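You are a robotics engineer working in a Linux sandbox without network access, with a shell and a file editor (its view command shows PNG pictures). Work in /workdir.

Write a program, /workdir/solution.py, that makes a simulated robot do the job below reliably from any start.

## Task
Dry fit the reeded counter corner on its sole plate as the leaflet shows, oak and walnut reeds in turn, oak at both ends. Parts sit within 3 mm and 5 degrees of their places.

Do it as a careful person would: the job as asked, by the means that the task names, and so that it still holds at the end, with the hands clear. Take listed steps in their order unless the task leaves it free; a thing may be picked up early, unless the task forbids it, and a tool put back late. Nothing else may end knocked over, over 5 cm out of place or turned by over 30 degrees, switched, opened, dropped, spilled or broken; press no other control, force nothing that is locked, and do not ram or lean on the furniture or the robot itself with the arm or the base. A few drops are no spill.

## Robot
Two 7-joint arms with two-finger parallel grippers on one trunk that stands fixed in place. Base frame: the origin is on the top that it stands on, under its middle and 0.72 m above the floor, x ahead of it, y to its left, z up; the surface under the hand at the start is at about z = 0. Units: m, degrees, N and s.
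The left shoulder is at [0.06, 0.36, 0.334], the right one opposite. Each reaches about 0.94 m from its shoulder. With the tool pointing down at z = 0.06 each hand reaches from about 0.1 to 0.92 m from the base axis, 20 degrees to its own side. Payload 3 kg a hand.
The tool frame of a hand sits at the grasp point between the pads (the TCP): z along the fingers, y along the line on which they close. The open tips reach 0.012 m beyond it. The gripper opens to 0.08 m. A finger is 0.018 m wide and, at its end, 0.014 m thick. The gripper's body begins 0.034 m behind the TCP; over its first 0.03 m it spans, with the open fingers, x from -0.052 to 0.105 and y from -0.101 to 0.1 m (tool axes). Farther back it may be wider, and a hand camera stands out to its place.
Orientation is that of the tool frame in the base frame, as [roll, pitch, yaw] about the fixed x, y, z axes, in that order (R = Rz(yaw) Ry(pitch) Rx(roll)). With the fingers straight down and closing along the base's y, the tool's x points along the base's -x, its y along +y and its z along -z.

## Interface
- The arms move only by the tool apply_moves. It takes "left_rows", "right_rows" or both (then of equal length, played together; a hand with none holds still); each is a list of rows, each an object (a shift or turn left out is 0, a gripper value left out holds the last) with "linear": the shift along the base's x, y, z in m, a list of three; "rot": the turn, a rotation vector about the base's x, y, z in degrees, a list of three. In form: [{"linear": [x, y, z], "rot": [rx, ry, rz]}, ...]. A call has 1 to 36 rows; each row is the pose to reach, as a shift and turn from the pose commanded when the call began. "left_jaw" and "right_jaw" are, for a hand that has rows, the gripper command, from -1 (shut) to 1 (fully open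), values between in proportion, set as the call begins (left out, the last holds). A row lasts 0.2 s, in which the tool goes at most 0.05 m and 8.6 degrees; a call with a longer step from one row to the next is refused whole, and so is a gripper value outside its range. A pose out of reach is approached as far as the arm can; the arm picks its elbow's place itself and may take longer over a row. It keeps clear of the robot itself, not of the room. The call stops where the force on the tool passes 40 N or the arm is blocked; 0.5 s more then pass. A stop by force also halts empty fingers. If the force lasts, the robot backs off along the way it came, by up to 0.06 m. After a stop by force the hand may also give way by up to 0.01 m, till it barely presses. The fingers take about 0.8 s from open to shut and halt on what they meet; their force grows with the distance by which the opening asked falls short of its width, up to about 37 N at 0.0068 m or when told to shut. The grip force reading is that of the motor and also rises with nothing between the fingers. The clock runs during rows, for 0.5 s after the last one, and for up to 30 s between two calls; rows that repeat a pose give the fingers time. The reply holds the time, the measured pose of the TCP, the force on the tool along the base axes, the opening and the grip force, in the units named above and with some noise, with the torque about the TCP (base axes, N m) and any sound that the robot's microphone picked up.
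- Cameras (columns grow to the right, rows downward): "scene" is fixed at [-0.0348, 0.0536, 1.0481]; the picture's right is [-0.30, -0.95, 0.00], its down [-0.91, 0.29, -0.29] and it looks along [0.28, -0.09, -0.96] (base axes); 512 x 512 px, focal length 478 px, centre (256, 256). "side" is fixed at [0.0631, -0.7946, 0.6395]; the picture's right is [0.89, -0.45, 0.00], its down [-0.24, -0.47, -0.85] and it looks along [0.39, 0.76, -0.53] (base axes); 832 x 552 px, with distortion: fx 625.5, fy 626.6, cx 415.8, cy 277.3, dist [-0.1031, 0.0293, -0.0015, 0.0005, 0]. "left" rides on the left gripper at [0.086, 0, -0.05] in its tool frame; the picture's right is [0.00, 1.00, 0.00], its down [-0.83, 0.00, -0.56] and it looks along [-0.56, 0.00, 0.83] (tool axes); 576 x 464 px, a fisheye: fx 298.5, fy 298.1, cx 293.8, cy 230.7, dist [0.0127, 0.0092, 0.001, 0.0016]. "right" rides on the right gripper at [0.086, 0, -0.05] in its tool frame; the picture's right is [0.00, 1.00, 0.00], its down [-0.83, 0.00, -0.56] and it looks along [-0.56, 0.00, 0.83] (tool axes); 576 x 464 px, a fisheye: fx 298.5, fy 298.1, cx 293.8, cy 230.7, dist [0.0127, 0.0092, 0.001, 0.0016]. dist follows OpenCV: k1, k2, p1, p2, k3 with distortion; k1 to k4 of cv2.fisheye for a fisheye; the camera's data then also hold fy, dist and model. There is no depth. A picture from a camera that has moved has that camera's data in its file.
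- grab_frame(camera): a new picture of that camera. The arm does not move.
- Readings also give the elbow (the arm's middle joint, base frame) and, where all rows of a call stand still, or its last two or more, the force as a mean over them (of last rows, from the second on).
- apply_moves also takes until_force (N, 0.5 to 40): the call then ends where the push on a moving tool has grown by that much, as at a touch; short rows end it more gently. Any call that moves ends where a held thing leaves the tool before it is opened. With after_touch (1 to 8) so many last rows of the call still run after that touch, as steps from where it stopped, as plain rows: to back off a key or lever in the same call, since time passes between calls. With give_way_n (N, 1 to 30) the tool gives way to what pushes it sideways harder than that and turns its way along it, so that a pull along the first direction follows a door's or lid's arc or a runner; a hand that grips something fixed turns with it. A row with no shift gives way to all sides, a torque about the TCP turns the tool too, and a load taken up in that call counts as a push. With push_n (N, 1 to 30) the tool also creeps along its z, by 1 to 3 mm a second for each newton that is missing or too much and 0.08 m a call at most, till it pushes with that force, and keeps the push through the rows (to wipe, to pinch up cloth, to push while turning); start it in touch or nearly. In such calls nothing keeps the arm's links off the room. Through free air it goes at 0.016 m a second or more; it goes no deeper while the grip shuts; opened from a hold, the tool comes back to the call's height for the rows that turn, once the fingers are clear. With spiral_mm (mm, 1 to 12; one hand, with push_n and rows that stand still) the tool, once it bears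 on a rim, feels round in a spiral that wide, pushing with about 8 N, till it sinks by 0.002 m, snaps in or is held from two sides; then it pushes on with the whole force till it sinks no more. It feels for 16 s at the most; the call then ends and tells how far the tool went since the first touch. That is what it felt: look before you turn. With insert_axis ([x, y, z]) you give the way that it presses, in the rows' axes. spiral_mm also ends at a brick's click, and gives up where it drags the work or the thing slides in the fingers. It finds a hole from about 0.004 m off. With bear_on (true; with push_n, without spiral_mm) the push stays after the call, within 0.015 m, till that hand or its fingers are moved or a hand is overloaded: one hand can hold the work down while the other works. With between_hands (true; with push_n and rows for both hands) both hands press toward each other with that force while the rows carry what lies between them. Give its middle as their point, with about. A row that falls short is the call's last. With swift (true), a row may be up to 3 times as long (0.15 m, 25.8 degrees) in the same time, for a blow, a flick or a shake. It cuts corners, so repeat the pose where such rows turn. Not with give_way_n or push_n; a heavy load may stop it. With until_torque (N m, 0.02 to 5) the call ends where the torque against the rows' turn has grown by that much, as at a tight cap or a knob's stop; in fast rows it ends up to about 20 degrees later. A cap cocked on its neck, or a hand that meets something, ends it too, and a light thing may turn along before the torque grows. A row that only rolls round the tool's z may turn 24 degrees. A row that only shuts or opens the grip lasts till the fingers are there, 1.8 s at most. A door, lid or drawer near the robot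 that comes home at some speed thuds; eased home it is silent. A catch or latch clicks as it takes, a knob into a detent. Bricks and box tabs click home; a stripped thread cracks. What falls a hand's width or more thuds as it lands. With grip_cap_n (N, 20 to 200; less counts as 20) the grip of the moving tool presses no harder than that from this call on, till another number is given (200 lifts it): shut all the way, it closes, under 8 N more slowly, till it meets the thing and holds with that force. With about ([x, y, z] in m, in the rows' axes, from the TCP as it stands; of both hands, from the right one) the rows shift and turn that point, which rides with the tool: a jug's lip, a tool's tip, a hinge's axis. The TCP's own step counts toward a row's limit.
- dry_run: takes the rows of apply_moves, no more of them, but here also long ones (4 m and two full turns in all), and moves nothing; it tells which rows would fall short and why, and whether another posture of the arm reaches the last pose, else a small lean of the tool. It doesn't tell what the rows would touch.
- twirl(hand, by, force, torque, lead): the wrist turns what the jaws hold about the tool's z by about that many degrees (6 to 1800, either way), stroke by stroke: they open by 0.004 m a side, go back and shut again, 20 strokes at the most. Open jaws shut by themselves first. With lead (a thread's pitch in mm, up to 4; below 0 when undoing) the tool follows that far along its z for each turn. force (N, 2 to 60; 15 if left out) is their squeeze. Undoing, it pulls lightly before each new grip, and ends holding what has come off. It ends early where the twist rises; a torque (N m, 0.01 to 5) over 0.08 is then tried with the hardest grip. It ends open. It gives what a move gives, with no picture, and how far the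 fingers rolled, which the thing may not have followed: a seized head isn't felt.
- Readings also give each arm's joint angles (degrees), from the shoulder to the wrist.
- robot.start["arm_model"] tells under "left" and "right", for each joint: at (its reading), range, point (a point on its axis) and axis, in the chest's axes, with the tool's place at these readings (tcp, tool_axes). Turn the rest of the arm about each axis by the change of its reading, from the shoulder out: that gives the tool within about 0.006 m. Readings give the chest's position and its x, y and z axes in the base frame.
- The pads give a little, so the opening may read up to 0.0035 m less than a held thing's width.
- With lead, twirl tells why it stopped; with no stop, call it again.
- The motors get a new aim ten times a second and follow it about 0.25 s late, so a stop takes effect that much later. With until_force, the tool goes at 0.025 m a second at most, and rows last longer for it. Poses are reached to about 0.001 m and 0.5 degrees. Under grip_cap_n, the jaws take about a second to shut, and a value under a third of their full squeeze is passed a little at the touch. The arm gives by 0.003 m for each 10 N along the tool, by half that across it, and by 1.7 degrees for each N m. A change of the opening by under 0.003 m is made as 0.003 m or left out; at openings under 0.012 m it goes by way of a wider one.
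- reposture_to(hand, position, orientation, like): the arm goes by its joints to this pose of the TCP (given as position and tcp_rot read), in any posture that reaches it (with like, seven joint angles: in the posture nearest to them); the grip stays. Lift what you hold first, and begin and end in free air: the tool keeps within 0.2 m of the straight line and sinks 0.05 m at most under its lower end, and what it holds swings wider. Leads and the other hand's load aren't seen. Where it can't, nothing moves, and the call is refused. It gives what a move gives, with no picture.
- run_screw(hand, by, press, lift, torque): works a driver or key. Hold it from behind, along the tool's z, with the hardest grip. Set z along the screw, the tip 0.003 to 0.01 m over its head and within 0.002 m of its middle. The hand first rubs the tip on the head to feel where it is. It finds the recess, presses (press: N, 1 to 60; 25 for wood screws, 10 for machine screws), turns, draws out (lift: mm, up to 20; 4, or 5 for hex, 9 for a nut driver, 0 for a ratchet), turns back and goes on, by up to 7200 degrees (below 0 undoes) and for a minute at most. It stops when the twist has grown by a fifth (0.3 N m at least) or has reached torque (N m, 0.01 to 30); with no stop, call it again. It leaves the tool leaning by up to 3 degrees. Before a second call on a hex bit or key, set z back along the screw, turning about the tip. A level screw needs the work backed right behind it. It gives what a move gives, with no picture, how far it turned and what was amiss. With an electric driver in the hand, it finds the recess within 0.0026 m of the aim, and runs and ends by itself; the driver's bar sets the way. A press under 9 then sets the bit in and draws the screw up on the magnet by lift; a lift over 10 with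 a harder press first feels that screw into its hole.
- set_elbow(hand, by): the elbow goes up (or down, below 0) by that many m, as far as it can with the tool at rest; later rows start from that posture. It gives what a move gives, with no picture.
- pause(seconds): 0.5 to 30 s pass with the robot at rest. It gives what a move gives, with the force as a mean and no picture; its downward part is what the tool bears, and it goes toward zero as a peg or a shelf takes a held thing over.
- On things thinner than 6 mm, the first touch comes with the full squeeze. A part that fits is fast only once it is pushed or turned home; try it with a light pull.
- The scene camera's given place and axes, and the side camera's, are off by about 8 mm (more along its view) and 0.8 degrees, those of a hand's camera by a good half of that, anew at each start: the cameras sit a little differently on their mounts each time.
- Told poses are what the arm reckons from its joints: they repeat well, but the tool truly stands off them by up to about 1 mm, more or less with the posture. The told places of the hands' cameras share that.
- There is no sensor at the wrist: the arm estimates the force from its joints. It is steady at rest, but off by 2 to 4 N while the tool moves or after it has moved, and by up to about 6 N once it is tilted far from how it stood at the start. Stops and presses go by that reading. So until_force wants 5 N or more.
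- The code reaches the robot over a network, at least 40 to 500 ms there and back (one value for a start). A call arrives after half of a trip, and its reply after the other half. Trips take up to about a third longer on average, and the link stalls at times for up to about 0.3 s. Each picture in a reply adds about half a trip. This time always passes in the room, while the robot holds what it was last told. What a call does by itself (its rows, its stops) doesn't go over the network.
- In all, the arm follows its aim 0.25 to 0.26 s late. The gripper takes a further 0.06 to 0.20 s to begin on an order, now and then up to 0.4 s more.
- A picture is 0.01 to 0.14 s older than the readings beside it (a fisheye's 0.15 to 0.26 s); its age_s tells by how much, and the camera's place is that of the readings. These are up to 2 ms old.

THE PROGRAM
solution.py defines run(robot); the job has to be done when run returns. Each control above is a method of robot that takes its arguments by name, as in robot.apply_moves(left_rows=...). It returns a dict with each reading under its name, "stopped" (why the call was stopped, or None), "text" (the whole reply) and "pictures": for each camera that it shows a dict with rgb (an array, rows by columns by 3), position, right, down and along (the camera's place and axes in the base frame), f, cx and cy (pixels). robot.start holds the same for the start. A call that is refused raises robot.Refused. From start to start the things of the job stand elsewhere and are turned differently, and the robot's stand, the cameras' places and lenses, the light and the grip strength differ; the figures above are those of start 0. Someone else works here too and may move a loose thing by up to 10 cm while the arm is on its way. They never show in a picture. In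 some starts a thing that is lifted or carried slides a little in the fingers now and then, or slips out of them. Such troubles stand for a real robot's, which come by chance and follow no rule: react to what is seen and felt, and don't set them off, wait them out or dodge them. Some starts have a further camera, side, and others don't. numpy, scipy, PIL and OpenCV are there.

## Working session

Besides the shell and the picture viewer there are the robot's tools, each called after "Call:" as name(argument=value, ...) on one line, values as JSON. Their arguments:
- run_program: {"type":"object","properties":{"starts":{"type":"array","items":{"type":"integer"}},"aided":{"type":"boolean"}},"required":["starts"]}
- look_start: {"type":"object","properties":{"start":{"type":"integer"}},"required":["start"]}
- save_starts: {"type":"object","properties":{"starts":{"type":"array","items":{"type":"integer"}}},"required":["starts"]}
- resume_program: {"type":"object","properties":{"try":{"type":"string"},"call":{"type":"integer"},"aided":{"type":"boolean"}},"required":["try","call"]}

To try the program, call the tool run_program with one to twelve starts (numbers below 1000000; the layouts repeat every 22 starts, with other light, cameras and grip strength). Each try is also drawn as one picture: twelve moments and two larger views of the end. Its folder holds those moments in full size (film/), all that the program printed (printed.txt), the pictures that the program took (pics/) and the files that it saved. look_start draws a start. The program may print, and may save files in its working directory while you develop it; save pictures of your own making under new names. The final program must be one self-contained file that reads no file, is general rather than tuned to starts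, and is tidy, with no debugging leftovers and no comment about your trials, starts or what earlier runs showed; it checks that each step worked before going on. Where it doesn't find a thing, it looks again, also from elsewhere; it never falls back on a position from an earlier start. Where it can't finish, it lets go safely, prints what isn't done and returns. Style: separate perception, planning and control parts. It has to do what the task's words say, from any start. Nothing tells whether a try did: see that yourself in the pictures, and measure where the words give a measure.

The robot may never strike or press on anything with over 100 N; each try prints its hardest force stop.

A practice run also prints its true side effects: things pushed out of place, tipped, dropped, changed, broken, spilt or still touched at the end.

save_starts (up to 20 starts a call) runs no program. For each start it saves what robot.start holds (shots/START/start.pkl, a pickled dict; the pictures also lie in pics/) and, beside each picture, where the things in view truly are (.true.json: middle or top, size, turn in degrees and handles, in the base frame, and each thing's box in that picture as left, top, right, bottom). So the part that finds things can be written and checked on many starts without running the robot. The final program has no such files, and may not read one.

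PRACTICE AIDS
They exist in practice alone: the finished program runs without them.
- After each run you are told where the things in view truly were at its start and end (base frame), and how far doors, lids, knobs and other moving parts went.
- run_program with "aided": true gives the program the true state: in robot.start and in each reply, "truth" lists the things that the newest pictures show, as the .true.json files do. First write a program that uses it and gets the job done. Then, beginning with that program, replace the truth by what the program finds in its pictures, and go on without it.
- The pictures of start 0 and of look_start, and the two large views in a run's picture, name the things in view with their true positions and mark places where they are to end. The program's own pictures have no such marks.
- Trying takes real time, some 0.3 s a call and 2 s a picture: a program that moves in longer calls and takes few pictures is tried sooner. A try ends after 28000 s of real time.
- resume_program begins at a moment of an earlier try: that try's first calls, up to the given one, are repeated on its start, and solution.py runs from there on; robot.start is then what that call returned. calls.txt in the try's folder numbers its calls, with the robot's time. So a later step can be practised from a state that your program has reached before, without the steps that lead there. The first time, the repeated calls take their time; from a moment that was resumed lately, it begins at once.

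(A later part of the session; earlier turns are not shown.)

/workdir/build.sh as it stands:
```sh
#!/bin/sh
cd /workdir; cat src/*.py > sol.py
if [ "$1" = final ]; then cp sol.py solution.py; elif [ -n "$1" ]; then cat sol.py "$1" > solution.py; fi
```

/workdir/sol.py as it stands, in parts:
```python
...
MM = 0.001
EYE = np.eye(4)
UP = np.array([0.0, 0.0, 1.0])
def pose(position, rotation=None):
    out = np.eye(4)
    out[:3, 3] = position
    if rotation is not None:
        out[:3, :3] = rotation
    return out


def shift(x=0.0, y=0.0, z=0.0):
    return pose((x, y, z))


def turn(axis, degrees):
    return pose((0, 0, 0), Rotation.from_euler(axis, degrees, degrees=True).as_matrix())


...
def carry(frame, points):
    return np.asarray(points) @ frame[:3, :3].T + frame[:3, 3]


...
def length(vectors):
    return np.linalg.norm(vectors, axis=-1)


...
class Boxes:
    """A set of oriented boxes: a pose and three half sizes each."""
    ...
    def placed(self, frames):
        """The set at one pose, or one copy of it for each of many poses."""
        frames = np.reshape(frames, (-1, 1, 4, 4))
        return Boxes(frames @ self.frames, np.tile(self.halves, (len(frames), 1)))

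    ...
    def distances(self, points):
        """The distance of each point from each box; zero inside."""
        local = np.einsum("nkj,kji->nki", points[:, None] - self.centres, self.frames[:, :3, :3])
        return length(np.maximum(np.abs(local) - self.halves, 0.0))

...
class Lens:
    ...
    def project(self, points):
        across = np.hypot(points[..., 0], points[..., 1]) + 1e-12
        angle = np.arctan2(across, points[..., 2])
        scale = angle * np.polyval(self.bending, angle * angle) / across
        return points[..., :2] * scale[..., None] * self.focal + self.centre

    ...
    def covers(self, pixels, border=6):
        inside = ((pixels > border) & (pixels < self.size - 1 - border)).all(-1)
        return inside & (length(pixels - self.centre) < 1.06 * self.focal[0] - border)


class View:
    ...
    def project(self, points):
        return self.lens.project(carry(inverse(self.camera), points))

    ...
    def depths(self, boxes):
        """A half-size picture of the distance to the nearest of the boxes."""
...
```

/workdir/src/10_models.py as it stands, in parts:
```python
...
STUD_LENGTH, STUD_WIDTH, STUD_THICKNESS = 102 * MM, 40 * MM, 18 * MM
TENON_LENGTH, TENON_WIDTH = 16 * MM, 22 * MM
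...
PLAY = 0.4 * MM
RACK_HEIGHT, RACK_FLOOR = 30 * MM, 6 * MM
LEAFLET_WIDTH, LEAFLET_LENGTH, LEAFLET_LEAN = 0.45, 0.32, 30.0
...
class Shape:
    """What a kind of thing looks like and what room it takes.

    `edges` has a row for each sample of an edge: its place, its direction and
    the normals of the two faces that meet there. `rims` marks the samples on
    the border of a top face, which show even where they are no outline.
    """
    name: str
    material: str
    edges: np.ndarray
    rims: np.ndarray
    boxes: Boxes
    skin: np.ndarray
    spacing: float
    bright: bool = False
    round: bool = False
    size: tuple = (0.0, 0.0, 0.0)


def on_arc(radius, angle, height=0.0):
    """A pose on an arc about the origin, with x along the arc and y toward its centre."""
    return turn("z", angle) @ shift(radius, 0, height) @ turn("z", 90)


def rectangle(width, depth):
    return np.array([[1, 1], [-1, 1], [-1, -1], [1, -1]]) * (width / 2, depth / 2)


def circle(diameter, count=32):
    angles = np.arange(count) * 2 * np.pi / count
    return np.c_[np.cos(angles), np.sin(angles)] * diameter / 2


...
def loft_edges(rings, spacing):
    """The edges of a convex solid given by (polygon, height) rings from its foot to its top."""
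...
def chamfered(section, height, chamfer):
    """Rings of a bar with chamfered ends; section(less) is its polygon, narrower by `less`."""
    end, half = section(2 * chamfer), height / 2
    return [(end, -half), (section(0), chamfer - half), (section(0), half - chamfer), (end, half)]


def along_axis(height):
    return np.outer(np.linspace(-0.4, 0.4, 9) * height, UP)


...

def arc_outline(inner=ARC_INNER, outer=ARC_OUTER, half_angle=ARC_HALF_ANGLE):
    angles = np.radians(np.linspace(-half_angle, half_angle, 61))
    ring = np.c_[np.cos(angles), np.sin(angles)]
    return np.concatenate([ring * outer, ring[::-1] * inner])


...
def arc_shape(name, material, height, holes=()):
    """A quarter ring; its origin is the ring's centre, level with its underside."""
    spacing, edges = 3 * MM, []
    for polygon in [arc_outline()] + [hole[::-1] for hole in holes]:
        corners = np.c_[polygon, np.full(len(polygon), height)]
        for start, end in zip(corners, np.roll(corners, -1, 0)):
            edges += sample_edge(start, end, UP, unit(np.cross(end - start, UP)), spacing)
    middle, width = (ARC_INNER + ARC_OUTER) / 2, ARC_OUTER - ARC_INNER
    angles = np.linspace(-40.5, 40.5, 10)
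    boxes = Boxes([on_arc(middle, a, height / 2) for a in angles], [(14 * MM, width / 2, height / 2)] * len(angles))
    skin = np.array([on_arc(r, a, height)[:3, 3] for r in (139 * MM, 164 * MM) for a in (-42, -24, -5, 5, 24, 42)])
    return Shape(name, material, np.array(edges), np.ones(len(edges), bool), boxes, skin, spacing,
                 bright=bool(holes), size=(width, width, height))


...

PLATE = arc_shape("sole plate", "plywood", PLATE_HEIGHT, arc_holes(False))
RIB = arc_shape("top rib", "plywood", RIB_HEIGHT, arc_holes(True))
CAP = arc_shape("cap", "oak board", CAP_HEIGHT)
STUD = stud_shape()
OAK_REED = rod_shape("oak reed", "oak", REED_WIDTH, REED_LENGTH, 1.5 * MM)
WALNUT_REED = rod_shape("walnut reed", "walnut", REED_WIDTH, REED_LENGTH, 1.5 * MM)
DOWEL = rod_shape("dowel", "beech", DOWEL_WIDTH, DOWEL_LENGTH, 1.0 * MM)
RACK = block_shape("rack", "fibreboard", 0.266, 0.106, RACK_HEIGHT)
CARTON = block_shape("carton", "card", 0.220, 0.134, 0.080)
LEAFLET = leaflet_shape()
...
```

```bash
cd /workdir && cat runs/006_start21/printed.txt | cut -c1-200 | head -60; python3 - <<'E'
import pickle,numpy as np
s=pickle.load(open('shots/0/start.pkl','rb'))
print([k for k in s]); p=s['pictures']['left']; print({k:v for k,v in p.items() if k!='rgb'})
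print(s['arm_model']['left']['range'])
for i in range(22):
    s=pickle.load(open(f'shots/{i}/start.pkl','rb')); print(i,s['left_position'],s['left_tcp_rot'],s['right_position'],s['right_tcp_rot'],s['chest position'],np.round(s['pictures']['scene']['position'],2))
E
```

```text
line right [ 0.55 -0.15  0.38] None err [-0.4  0.1  0.2] dq [ -2. -30.  -0.  27.   3.   3.  -3.] 0.0799 0.0 [-1.5, -2.0, 0.0] real 1.7
goto right [ 0.3  -0.65  0.35] None err [-0.5  0.2 -0.3] dq [ 1. -0. -1.  0. -1.  0.  1.] span 63.0 real 2.6 sim 2.8
line right [ 0.3  -0.65  0.35] None err [-0.4  0.1 -0.1] dq [ 0.  0.  0. -0. -0.  0.  0.] 0.0799 0.0 [-0.9, 0.8, 1.8] real 1.9
goto left [0.3  0.65 0.35] None err [-0.1  0.2  0.2] dq [ 1. -0. -1. -0. -0.  0.  1.] span 45.0 real 2.5 sim 2.3
[0.068, 0.579, 0.015] left hand would fall short: row 1 (row 1: joint 4 at its end (1 is at the shoulder); short by 0.138 m and 15.0 degrees; another posture of the arm reaches the last pose)
[0.068, 0.579, 0.015] left hand would fall short: row 1 (row 1: joint 4 at its end (1 is at the shoulder); short by 0.138 m and 15.0 degrees; another posture of the arm reaches the last pose)
[0.1, 0.62, 0.015] every row is in reach
[0.131, 0.18, 0.015] left hand would fall short: row 1 (row 1: joint 2, 4 at its end (1 is at the shoulder); short by 0.4 m and 30.0 degrees; no clear posture reaches the last pose from here; it does 
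[0.243, 0.316, 0.015] left hand would fall short: row 1 (row 1: joint 2, 4 at its end (1 is at the shoulder); short by 0.245 m and 23.0 degrees; no clear posture reaches the last pose from here; it do
[0.3, 0.36, 0.015] left hand would fall short: row 1 (row 1: joint 4 at its end (1 is at the shoulder); short by 0.143 m and 15.0 degrees; another posture of the arm reaches the last pose)
[0.1, 0.0, 0.015] left hand would fall short: row 1 (row 1: the arm would meet the robot's body; short by 0.551 m and 33.0 degrees; no clear posture reaches the last pose from here; it does with the t
[0.05, 0.0, 0.1] left hand would fall short: row 1 (row 1: the arm would meet the robot's body; short by 0.535 m and 33.0 degrees; no clear posture reaches the last pose from here)
goto left [0.45 0.3  0.3 ] None err [ 0.2  0.2 -0.5] dq [ 0.  0.  0. -0. -0.  0.  0.] span 55.0 real 2.9 sim 5.9
goto left [0.446 0.277 0.229] None err [ 0.4 -0.2 -0.6] dq [ 2.  0. -2. -0. -1.  0.  0.] span 56.0 real 3.3 sim 2.3
goto left [0.441 0.27  0.229] None err [0.3 0.  0.2] dq [-1. -0.  1. -0.  1. -0. -1.] span 60.0 real 3.0 sim 2.9
goto left [0.485 0.27  0.302] None err [ 0.2 -0.1  0. ] dq [-3.  0.  3. -0.  0.  0. -0.] span 35.0 real 2.1 sim 2.3
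goto left [0.45  0.261 0.257] None err [ 0.  -0.1  0.2] dq [ 1. -0. -1. -0. -0.  0.  0.] span 75.0 real 3.0 sim 3.3
goto left [0.433 0.24  0.225] None err [-0.2  0.1 -0.2] dq [ 1.  0. -1. -0. -0.  0.  0.] span 155.0 real 4.4 sim 5.3
goto left [0.407 0.035 0.183] None err [ 0.2 -0.2 -0.5] dq [ 7.  0. -7. -0.  0. -0.  0.] span 172.0 real 4.4 sim 5.6
goto left [0.385 0.012 0.169] None err [ 0.3  0.5 -0.4] dq [-3.  0.  3.  0. -0. -0.  0.] span 88.0 real 3.4 sim 3.5
goto left [ 0.384 -0.01   0.189] None err [-0.2 -0.1  0.3] dq [-19.  -0.  19.  -0.  -1.   0.   1.] span 55.0 real 1.9 sim 2.9
goto left [ 0.391 -0.026  0.189] None err [0.3 0.3 0.2] dq [-3. -0.  3. -0. -1.  0.  0.] span 42.0 real 2.5 sim 2.6
goto left [0.423 0.006 0.189] None err [-0.4  0.4 -0.2] dq [ 1. -0. -2.  0.  1. -0. -1.] span 209.0 real 6.1 sim 6.4
goto left [0.604 0.444 0.333] None err [-0.  0. -0.] dq [ 5.  0. -6. -0.  1.  0. -1.] span 115.0 real 3.6 sim 4.2
goto left [0.565 0.355 0.311] None err [-0.  -0.3  0.4] dq [ 0.  0. -0. -0. -0. -0. -0.] span 61.0 real 2.1 sim 2.9
goto left [0.575 0.124 0.375] None err [-0.2 -1.   0.3] dq [-1.  0.  1. -0. -0.  0.  0.] span 65.0 real 2.0 sim 3.1
goto left [0.3  0.65 0.35] None err [-0.1  0.3 -0.1] dq [ 1.  0. -1. -0. -1.  0.  0.] span 64.0 real 2.7 sim 3.4
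goto right [ 0.45 -0.2   0.3 ] None err [-0.2  0.6 -0.1] dq [-1.  0.  1. -0.  0.  0.  0.] span 64.0 real 2.5 sim 2.8
goto right [0.335 0.05  0.178] None err [-0.4 -0.1  0. ] dq [-3.  0.  3. -0. -1. -0.  1.] span 32.0 real 1.6 sim 2.1
goto right [0.288 0.058 0.187] None err [-0.1  0.4  0. ] dq [-0. -0.  0.  0.  0. -0.  0.] span 25.0 real 1.4 sim 2.1
goto right [0.28  0.093 0.163] None err [ 0.4 -0.4 -0.1] dq [-4.  0.  4.  0. -1.  0.  1.] span 31.0 real 1.5 sim 2.3
goto right [0.28  0.007 0.241] None err [ 0.1 -0.6  0.1] dq [ 0. -0. -0.  0. -0. -0. -0.] span 29.0 real 1.5 sim 2.3
goto right [0.263 0.067 0.195] None err [-0.1  0.6  0.2] dq [-12.  -0.  12.  -0.  -1.   0.   1.] span 26.0 real 1.6 sim 2.1
goto right [0.255 0.05  0.195] None err [-0.6 -0.2  0.1] dq [ 0. -0. -0.  0.  0. -0. -0.] span 38.0 real 1.5 sim 2.4
goto right [0.254 0.05  0.205] None err [-0.4 -0.1  0. ] dq [-11.  -0.  11.  -0.   1.   0.  -1.] span 157.0 real 4.5 sim 5.2
goto right [0.299 0.031 0.185] None err [0.3 0.4 0. ] dq [ 0. -0. -0. -0. -0. -0.  0.] span 25.0 real 1.9 sim 2.1
goto right [0.28  0.009 0.183] None err [ 0.1 -0.1  0.4] dq [ 1. -0. -1.  0.  0. -0.  0.] span 34.0 real 1.7 sim 2.4
refused [0.159 0.02  0.183] [ -1. -47.  86. 147.  36.  57.  98.] it found no way there; nothing moved
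goto right [ 0.165 -0.027  0.169] None err [-0.2 -0.4 -0.1] dq [-2. -0.  3.  0.  2. -0. -1.] span 91.0 real 2.8 sim 3.9
goto right [ 0.195 -0.034  0.189] None err [ 0.1  0.  -0. ] dq [-0.  0.  0. -0.  0.  0. -0.] span 120.0 real 3.2 sim 4.3
goto right [ 0.421 -0.199  0.226] None err [ 0.4 -0.8 -0.5] dq [-0. -0. -0.  0.  0. -0. -0.] span 46.0 real 1.8 sim 2.9
goto right [ 0.421 -0.2    0.226] None err [-0.1 -0.3 -0.4] dq [-3. -0.  3. -0.  1.  0. -1.] span 49.0 real 1.8 sim 2.6
goto right [ 0.421 -0.201  0.226] None err [-0.4  0.2  0.1] dq [-1. -0.  1.  0.  1. -0. -0.] span 53.0 real 1.9 sim 2.7
goto right [ 0.604 -0.394  0.333] None err [-0.1 -0.5  0.1] dq [ 6. -0. -6. -0.  1.  0. -1.] span 57.0 real 2.5 sim 2.9
goto right [ 0.565 -0.305  0.311] None err [0.1 0.2 0.1] dq [ 5.  0. -5. -0. -1.  0.  1.] span 61.0 real 2.3 sim 3.0
goto right [ 0.575 -0.024  0.375] None err [-0.3  0.  -0.8] dq [-1.  0.  2. -0. -1.  0.  0.] span 63.0 real 2.0 sim 2.9
goto right [ 0.42 -0.15  0.28] None err [-0.2 -0.2  0.1] dq [-2. -0.  2.  0.  1. -0. -1.] span 48.0 real 1.8 sim 2.9
goto left [0.42 0.3  0.25] None err [-0.2  0.  -0.2] dq [-0. -0.  0.  0.  0. -0. -0.] span 54.0 real 2.3 sim 2.5
goto left [0.42 0.09 0.23] None err [ 0.2  0.4 -0.1] dq [ 1.  0. -1.  0. -0. -0.  0.] span 85.0 real 2.8 sim 3.1
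goto right [ 0.42 -0.15  0.28] None err [-0.2  0.2  0. ] dq [ 1. -0. -1.  0. -1. -0.  0.] span 89.0 real 2.8 sim 3.6
line right [ 0.42 -0.15  0.28] None err [-0.2  0.1 -0.1] dq [-0.  0.  0.  0.  0.  0.  0.] 0.0218 0.0 [0.3, -1.1, -0.5] real 1.9
goto right [ 0.42 -0.15  0.28] None err [-0.3 -0.3  0.3] dq [-0. -0.  0.  0.  0. -0. -0.] span 159.0 real 4.3 sim 5.8
line right [ 0.42 -0.15  0.28] None err [-0.3 -0.3  0.2] dq [ 0.  0.  0.  0.  0.  0. -0.] 0.0 20.9 [1.2, 2.1, -0.2] real 2.1
........................................................................................................................................................................................................
['stopped', 'text', 'clock', 'left_position', 'left_tcp_rot', 'left_ft_force', 'left_moment', 'left_grip_width', 'left_finger_force', 'left_joint angles', 'left_elbow', 'right_position', 'right_tcp_rot', 'right_ft_force', 'right_moment', 'right_grip_width', 'right_finger_force', 'right_joint angles', 'right_elbow', 'chest position', 'chest axes', 'pictures', 'arm_model']
{'position': array([0.3329, 0.309 , 0.3985]), 'right': array([ 1.e-04,  1.e+00, -1.e-03]), 'down': array([8.272e-01, 5.000e-04, 5.620e-01]), 'along': array([ 0.562 , -0.0009, -0.8272]), 'f': 298.5, 'cx': 293.8, 'cy': 230.7, 'fy': 298.1, 'dist': array([0.0127, 0.0092, 0.001 , 0.0016]), 'model': 'fisheye', 'age_s': 0.207}
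[[-164.0, 164.0], [-99.0, 99.0], [-164.0, 164.0], [6.0, 174.0], [-164.0, 164.0], [-33.0, 179.0], [-209.0, 119.0]]
0 [0.4204, 0.3083, 0.3483] [180.0, 0.0, 180.0] [0.5207, -0.1686, 0.2734] [-180.0, 0.0, 180.0] [0.0002, 0.0001, 0.3341] [-0.03  0.05  1.05]
1 [0.3855, 0.4979, 0.3423] [-179.8, 0.2, 179.9] [0.5182, 0.0119, 0.3368] [180.0, 0.0, 180.0] [-0.0001, -0.0, 0.334] [0.06 0.06 1.13]
2 [0.4725, 0.4776, 0.3353] [-180.0, -0.1, 180.0] [0.618, -0.0316, 0.3213] [180.0, 0.0, 179.9] [-0.0002, -0.0001, 0.334] [0.05 0.14 1.08]
3 [0.4823, 0.3589, 0.3128] [180.0, 0.0, -180.0] [0.6464, -0.0434, 0.3457] [-180.0, -0.1, 179.9] [-0.0002, 0.0002, 0.3341] [0.01 0.12 1.06]
4 [0.4538, 0.4952, 0.3269] [-180.0, 0.0, -180.0] [0.5228, 0.03, 0.3242] [-180.0, 0.0, 180.0] [-0.0, -0.0001, 0.3341] [0.13 0.13 1.08]
5 [0.665, 0.1652, 0.2959] [-180.0, 0.0, 180.0] [0.5063, -0.1945, 0.324] [180.0, 0.1, 179.9] [0.0, 0.0, 0.3341] [ 0.17 -0.15  1.1 ]
6 [0.6416, 0.1982, 0.3245] [-179.9, 0.0, -179.9] [0.6352, -0.2552, 0.296] [-180.0, 0.0, -180.0] [0.0, 0.0, 0.3339] [ 0.11 -0.1   1.14]
7 [0.3645, 0.5642, 0.296] [180.0, 0.0, 179.9] [0.612, 0.0532, 0.2545] [-180.0, 0.0, 180.0] [0.0, 0.0, 0.3341] [ 0.05 -0.07  1.13]
8 [0.5022, 0.4465, 0.2615] [180.0, 0.0, 179.9] [0.5535, 0.0647, 0.2994] [180.0, 0.0, -180.0] [-0.0001, -0.0001, 0.334] [0.17 0.14 1.11]
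9 [0.549, 0.3823, 0.2465] [-180.0, 0.0, -180.0] [0.6575, -0.1655, 0.3217] [180.0, 0.1, 179.9] [-0.0, -0.0001, 0.3341] [-0.02 -0.    1.15]
10 [0.5576, 0.0455, 0.2732] [180.0, 0.0, 180.0] [0.4237, -0.3665, 0.3472] [-179.9, -0.2, -179.8] [-0.0, -0.0, 0.3338] [ 0.32 -0.31  1.5 ]
11 [0.4929, 0.2666, 0.337] [180.0, 0.0, 180.0] [0.6356, -0.1796, 0.2712] [-180.0, 0.0, 180.0] [-0.0001, -0.0, 0.3339] [ 0.11 -0.01  1.1 ]
12 [0.4231, 0.3664, 0.3409] [180.0, 0.0, 180.0] [0.633, -0.0484, 0.3055] [-179.9, 0.0, 180.0] [0.0002, -0.0001, 0.3341] [-0.04  0.09  1.11]
13 [0.4546, 0.4944, 0.3286] [180.0, 0.0, 180.0] [0.5371, 0.0415, 0.3332] [180.0, 0.0, 179.8] [-0.0, -0.0001, 0.3341] [ 0.04 -0.08  1.13]
14 [0.571, 0.2092, 0.3261] [180.0, 0.0, 180.0] [0.5071, -0.3245, 0.2869] [180.0, 0.0, -180.0] [-0.0001, 0.0001, 0.3342] [-0.14  0.11  1.4 ]
15 [0.3717, 0.5593, 0.2761] [-180.0, 0.0, 179.9] [0.5332, 0.0498, 0.2752] [179.9, 0.1, 180.0] [0.0, 0.0, 0.3339] [-0.   -0.06  1.13]
16 [0.4584, 0.4913, 0.307] [-180.0, 0.0, -180.0] [0.6054, 0.0644, 0.2959] [180.0, 0.0, -180.0] [0.0002, 0.0, 0.3341] [-0.03  0.01  1.1 ]
17 [0.5563, 0.0645, 0.2469] [-180.0, 0.0, 180.0] [0.5119, -0.355, 0.2656] [180.0, 0.0, 180.0] [0.0001, 0.0, 0.3342] [-0.   -0.02  1.1 ]
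18 [0.4846, 0.3786, 0.3341] [-180.0, 0.0, -180.0] [0.504, -0.1039, 0.2529] [-180.0, 0.0, 180.0] [0.0001, -0.0002, 0.334] [ 0.08 -0.09  1.47]
19 [0.5157, 0.2174, 0.2466] [-180.0, 0.0, 179.9] [0.6134, -0.2865, 0.2748] [180.0, 0.0, -180.0] [-0.0001, 0.0, 0.334] [-0.09 -0.06  1.48]
20 [0.5568, 0.0607, 0.3014] [-180.0, -0.1, -179.9] [0.4052, -0.4023, 0.3484] [179.9, 0.0, 179.9] [-0.0002, 0.0001, 0.3341] [ 0.43 -0.21  1.17]
21 [0.4972, 0.3878, 0.3233] [180.0, 0.0, 180.0] [0.6793, -0.078, 0.2855] [180.0, 0.1, 179.9] [0.0, -0.0001, 0.334] [0.13 0.04 1.1 ]
```

```bash
cd /workdir && python3 - <<'E'
import re
p='src/10_models.py'; s=open(p).read()
s=s.replace('''    `edges` has a row for each sample of an edge: its place, its direction and
    the normals of the two faces that meet there. `rims` marks the samples on
    the border of a top face, which show even where they are no outline.
    """''','''    `edges` has a row for each sample of an edge: its place, its direction and
    the normals of the two faces that meet there. `rims` marks the samples on
    the border of a top face, which show even where they are no outline.
    `skin` are points that show its material, the first of them its anchor;
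    `halo` are points close by that do not. A `bright` thing is lighter than
    whatever borders on it.
    """''')
s=s.replace('''    skin: np.ndarray
    spacing: float''','''    skin: np.ndarray
    halo: np.ndarray
    spacing: float''')
a=s.index('def along_axis'); b=s.index('def arc_outline')
s=s[:a]+'''def lattice(xs, ys, zs):
    return np.array(list(itertools.product(xs, ys, zs)), float)


def bar_points(width, thickness, height):
    """Skin and halo of a bar that lies along z about the origin."""
    across = (0.0, -0.35 * width, 0.35 * width) if width > thickness else (0.0,)
    skin = lattice(across, [0], np.array([0, -1, 1, -2, 2, -3, 3]) * (height / 2 - 6 * MM) / 3)
    stations, out = np.array([-0.25, 0, 0.25]) * height, np.array([-1, 1])
    halo = np.concatenate([lattice(out * (width / 2 + 6 * MM), [0], stations),
                           lattice([0], out * (thickness / 2 + 6 * MM), stations),
                           lattice([0, 0], [0], out * (height / 2 + 8 * MM))])
    return skin, halo


def rod_shape(name, material, width, height, chamfer):
    spacing = width / 10
    edges = loft_edges(chamfered(lambda less: circle(width - less), height, chamfer), spacing)
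    boxes = Boxes([turn("z", a) for a in (0, 60, 120)], [(0.49 * width, 0.26 * width, height / 2)] * 3)
    return Shape(name, material, edges, np.zeros(len(edges), bool), boxes, *bar_points(width, width, height),
                 spacing, round=True, size=(width, width, height))


def stud_shape():
    spacing, half = 2 * MM, STUD_LENGTH / 2 - TENON_LENGTH
    size = (STUD_WIDTH, STUD_THICKNESS, STUD_LENGTH)
    boxes = Boxes([EYE, EYE], [(STUD_WIDTH / 2, STUD_THICKNESS / 2, half),
                               (TENON_WIDTH / 2, STUD_THICKNESS / 2, STUD_LENGTH / 2)])
    body = loft_edges([(rectangle(STUD_WIDTH, STUD_THICKNESS), z) for z in (-half, half)], spacing)
    tenons = loft_edges(chamfered(lambda less: rectangle(TENON_WIDTH - less, STUD_THICKNESS - less),
                                  STUD_LENGTH, 1.5 * MM), spacing)
    edges = np.concatenate([body[np.abs(body[:, 0, 0]) > TENON_WIDTH / 2], tenons[np.abs(tenons[:, 0, 2]) > half]])
    skin, halo = bar_points(*size)
    return Shape("stud", "plywood", edges, np.zeros(len(edges), bool), boxes, skin[boxes.distances(skin).min(1) == 0],
                 halo, spacing, size=size)


'''+s[b:]
a=s.index('    skin = np.array([on_arc(r, a, height)'); b=s.index('PLATE = arc_shape')
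s=s[:a]+'''
    def spots(radii, angles):
        return np.array([on_arc(r * MM, a, height)[:3, 3] for r in radii for a in angles])

    skin = spots((142, 161), (6, -6, -18, 18, -30, 30, -43, 43))
    halo = np.r_[spots((126, 202), np.linspace(-42, 42, 8)), spots((145, 164, 183), (-48.5, 48.5))]
    return Shape(name, material, np.array(edges), np.ones(len(edges), bool), boxes, skin, halo, spacing,
                 bright=bool(holes), size=(width, width, height))


def face_points(width, depth, height, border):
    """Skin and halo of a level rectangle about the z axis."""
    steps, out = np.array([0, -0.5, 0.5, -1, 1]), np.array([-1, 1])
    skin = lattice(steps * (width / 2 - border), steps * (depth / 2 - border), [height])
    halo = np.r_[lattice(out * (width / 2 + border), steps * 0.4 * depth, [height]),
                 lattice(steps * 0.4 * width, out * (depth / 2 + border), [height])]
    return skin, halo


def block_shape(name, material, width, depth, height):
    spacing = 5 * MM
    edges = loft_edges([(rectangle(width, depth), z) for z in (0, height)], spacing)
    return Shape(name, material, edges, edges[:, 2, 2] > 0.99,
                 Boxes(shift(z=height / 2), (width / 2, depth / 2, height / 2)),
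                 *face_points(width, depth, height, 9 * MM), spacing, size=(width, depth, height))


def leaflet_shape():
    """A board that leans back, toward its x, from the middle of its foot."""
    board = turn("y", LEAFLET_LEAN - 90) @ shift(LEAFLET_LENGTH / 2, 0, -2 * MM)
    flat = block_shape("leaflet", "paper", LEAFLET_LENGTH, LEAFLET_WIDTH, 2 * MM)
    edges = flat.edges[flat.rims] @ board[:3, :3].T
    edges[:, 0] += board[:3, 3]
    skin, halo = (carry(board, points) for points in face_points(LEAFLET_LENGTH, LEAFLET_WIDTH, 2 * MM, 16 * MM))
    return Shape("leaflet", "paper", edges, np.ones(len(edges), bool), flat.boxes.placed(board), skin, halo,
                 flat.spacing, bright=True)


'''+s[b:]
s=s.replace('0.266, 0.106, RACK_HEIGHT','0.270, 0.106, RACK_HEIGHT').replace('RACK_HEIGHT, RACK_FLOOR = 30 * MM','RACK_HEIGHT, RACK_FLOOR = 28 * MM').replace('0.220, 0.134, 0.080','0.224, 0.136, 0.075')
s=s.replace('''REED_LENGTH, 1.5 * MM)''','''REED_LENGTH, 2.0 * MM)''').replace('DOWEL_LENGTH, 1.0 * MM','DOWEL_LENGTH, 1.5 * MM')
open(p,'w').write(s)
E
cat > src/30_search.py <<'E'
# =============================================================================
# Perception: finding things
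# =============================================================================

class Evidence:
    """How well the views agree that a material fills a place, worked out cell by cell as it is asked for."""

    STEP, LOW, CELLS = 3 * MM, np.array([-0.15, -0.96, 0.0]), (350, 640, 110)

    def __init__(self, depths, material):
        self.values = np.full(self.CELLS, np.nan, np.float16)
        self.maps = [(view, view.likeness(material), depth) for view, depth in depths.items()]

    def at(self, points):
        cells = np.rint((points - self.LOW) / self.STEP).astype(np.int32)
        cells = np.ravel_multi_index(np.moveaxis(cells, -1, 0), self.CELLS, mode="clip")
        values = self.values.reshape(-1)
        new = np.unique(cells[np.isnan(values[cells])])
        values[new] = self._poll(np.stack(np.unravel_index(new, self.CELLS), -1) * self.STEP + self.LOW)
        return np.where(points[..., 2] > 0, values[cells], 0).astype(np.float32)

    def _poll(self, points):
        votes, voters = np.zeros(len(points)), np.full(len(points), 0.25)
        for view, likeness, depth in self.maps:
            pixels = view.project(points)
            index = np.flatnonzero(view.lens.covers(pixels))
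            column, row = np.rint(pixels[index]).astype(int).T
            like, behind = likeness[row, column], depth[row // 2, column // 2]
            away = length(points[index] - view.eye)
            weight = np.minimum(1.0, (0.4 / away) ** 2) * (behind > away - 4 * MM)
            weight *= np.where(np.isfinite(behind), 1 - 0.6 * like, 1.0)
            votes[index] += weight * like
            voters[index] += weight
        return votes / voters


def attitudes(shape, awkward):
    """The ways in which a thing may rest at the origin; the awkward ones are those on top of other things."""
    width, thickness, height = shape.size
    if shape not in BARS:
        return [turn("z", a) for a in np.arange(-180, 180, 4)]
    rolls = (0,) if shape.round else (0, 90)
    standing = [shift(z=height / 2 + foot) @ turn("z", a) for foot in ((0, RACK_FLOOR) if shape in REEDS else (0,))
                for a in ((0,) if shape.round else range(0, 180, 15))]
    if not awkward:
        return standing + [shift(z=(width if roll else thickness) / 2) @ turn("z", a) @ turn("x", 90) @ turn("z", roll)
                           for roll in rolls for a in range(0, 180, 10)]
    return [shift(z=z) @ turn("z", a) @ turn("x", 90 - slope) @ turn("z", roll)
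            for z in np.arange(thickness / 2 + 8 * MM, 0.13, 8 * MM) for slope in (0, 15, 30, 50, 70, 90)
            for roll in rolls for a in range(0, 360 if 0 < slope < 90 else 180, 12)
            if z > 0.4 * height * np.sin(np.radians(slope))]


def guesses(evidence, shape, region, awkward=False):
    """Poses, the likeliest first, at which a shape covers its material and is not surrounded by it."""
    step = 3 * MM if shape is DOWEL else 6 * MM if shape in BARS + ARCS else 12 * MM
    spots = lattice(np.arange(region[0], region[1], step), np.arange(region[2], region[3], step), [0])
    seeds, frames, scores = {}, [], []
    for attitude in attitudes(shape, awkward):
        skin, halo = carry(attitude, shape.skin), carry(attitude, shape.halo)
        level = round(skin[0, 2], 4)
        if level not in seeds:
            seeds[level] = spots[evidence.at(spots + level * UP) > 0.35]
        places = seeds[level] - skin[0] * (1, 1, 0)
        places = places[evidence.at(places[:, None] + skin[-4:]).mean(1) > 0.2]
        score = evidence.at(places[:, None] + skin).mean(1) - 0.7 * evidence.at(places[:, None] + halo).mean(1)
        for k in np.argsort(-score)[:40]:
            if score[k] > 0.15:
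                frames.append(pose(places[k]) @ attitude)
                scores.append(score[k])
    return [(scores[k], frames[k]) for k in np.argsort(scores)[::-1]]


E
cat > t2.py <<'E'
import pickle,time,numpy as np,cv2
from sol import *
BARS=(STUD,OAK_REED,WALNUT_REED,DOWEL); REEDS=(OAK_REED,WALNUT_REED); ARCS=(PLATE,RIB,CAP)
import sol; sol.BARS=BARS; sol.REEDS=REEDS; sol.ARCS=ARCS
E
./build.sh && python3 t2.py
```

```text
(no output)
```

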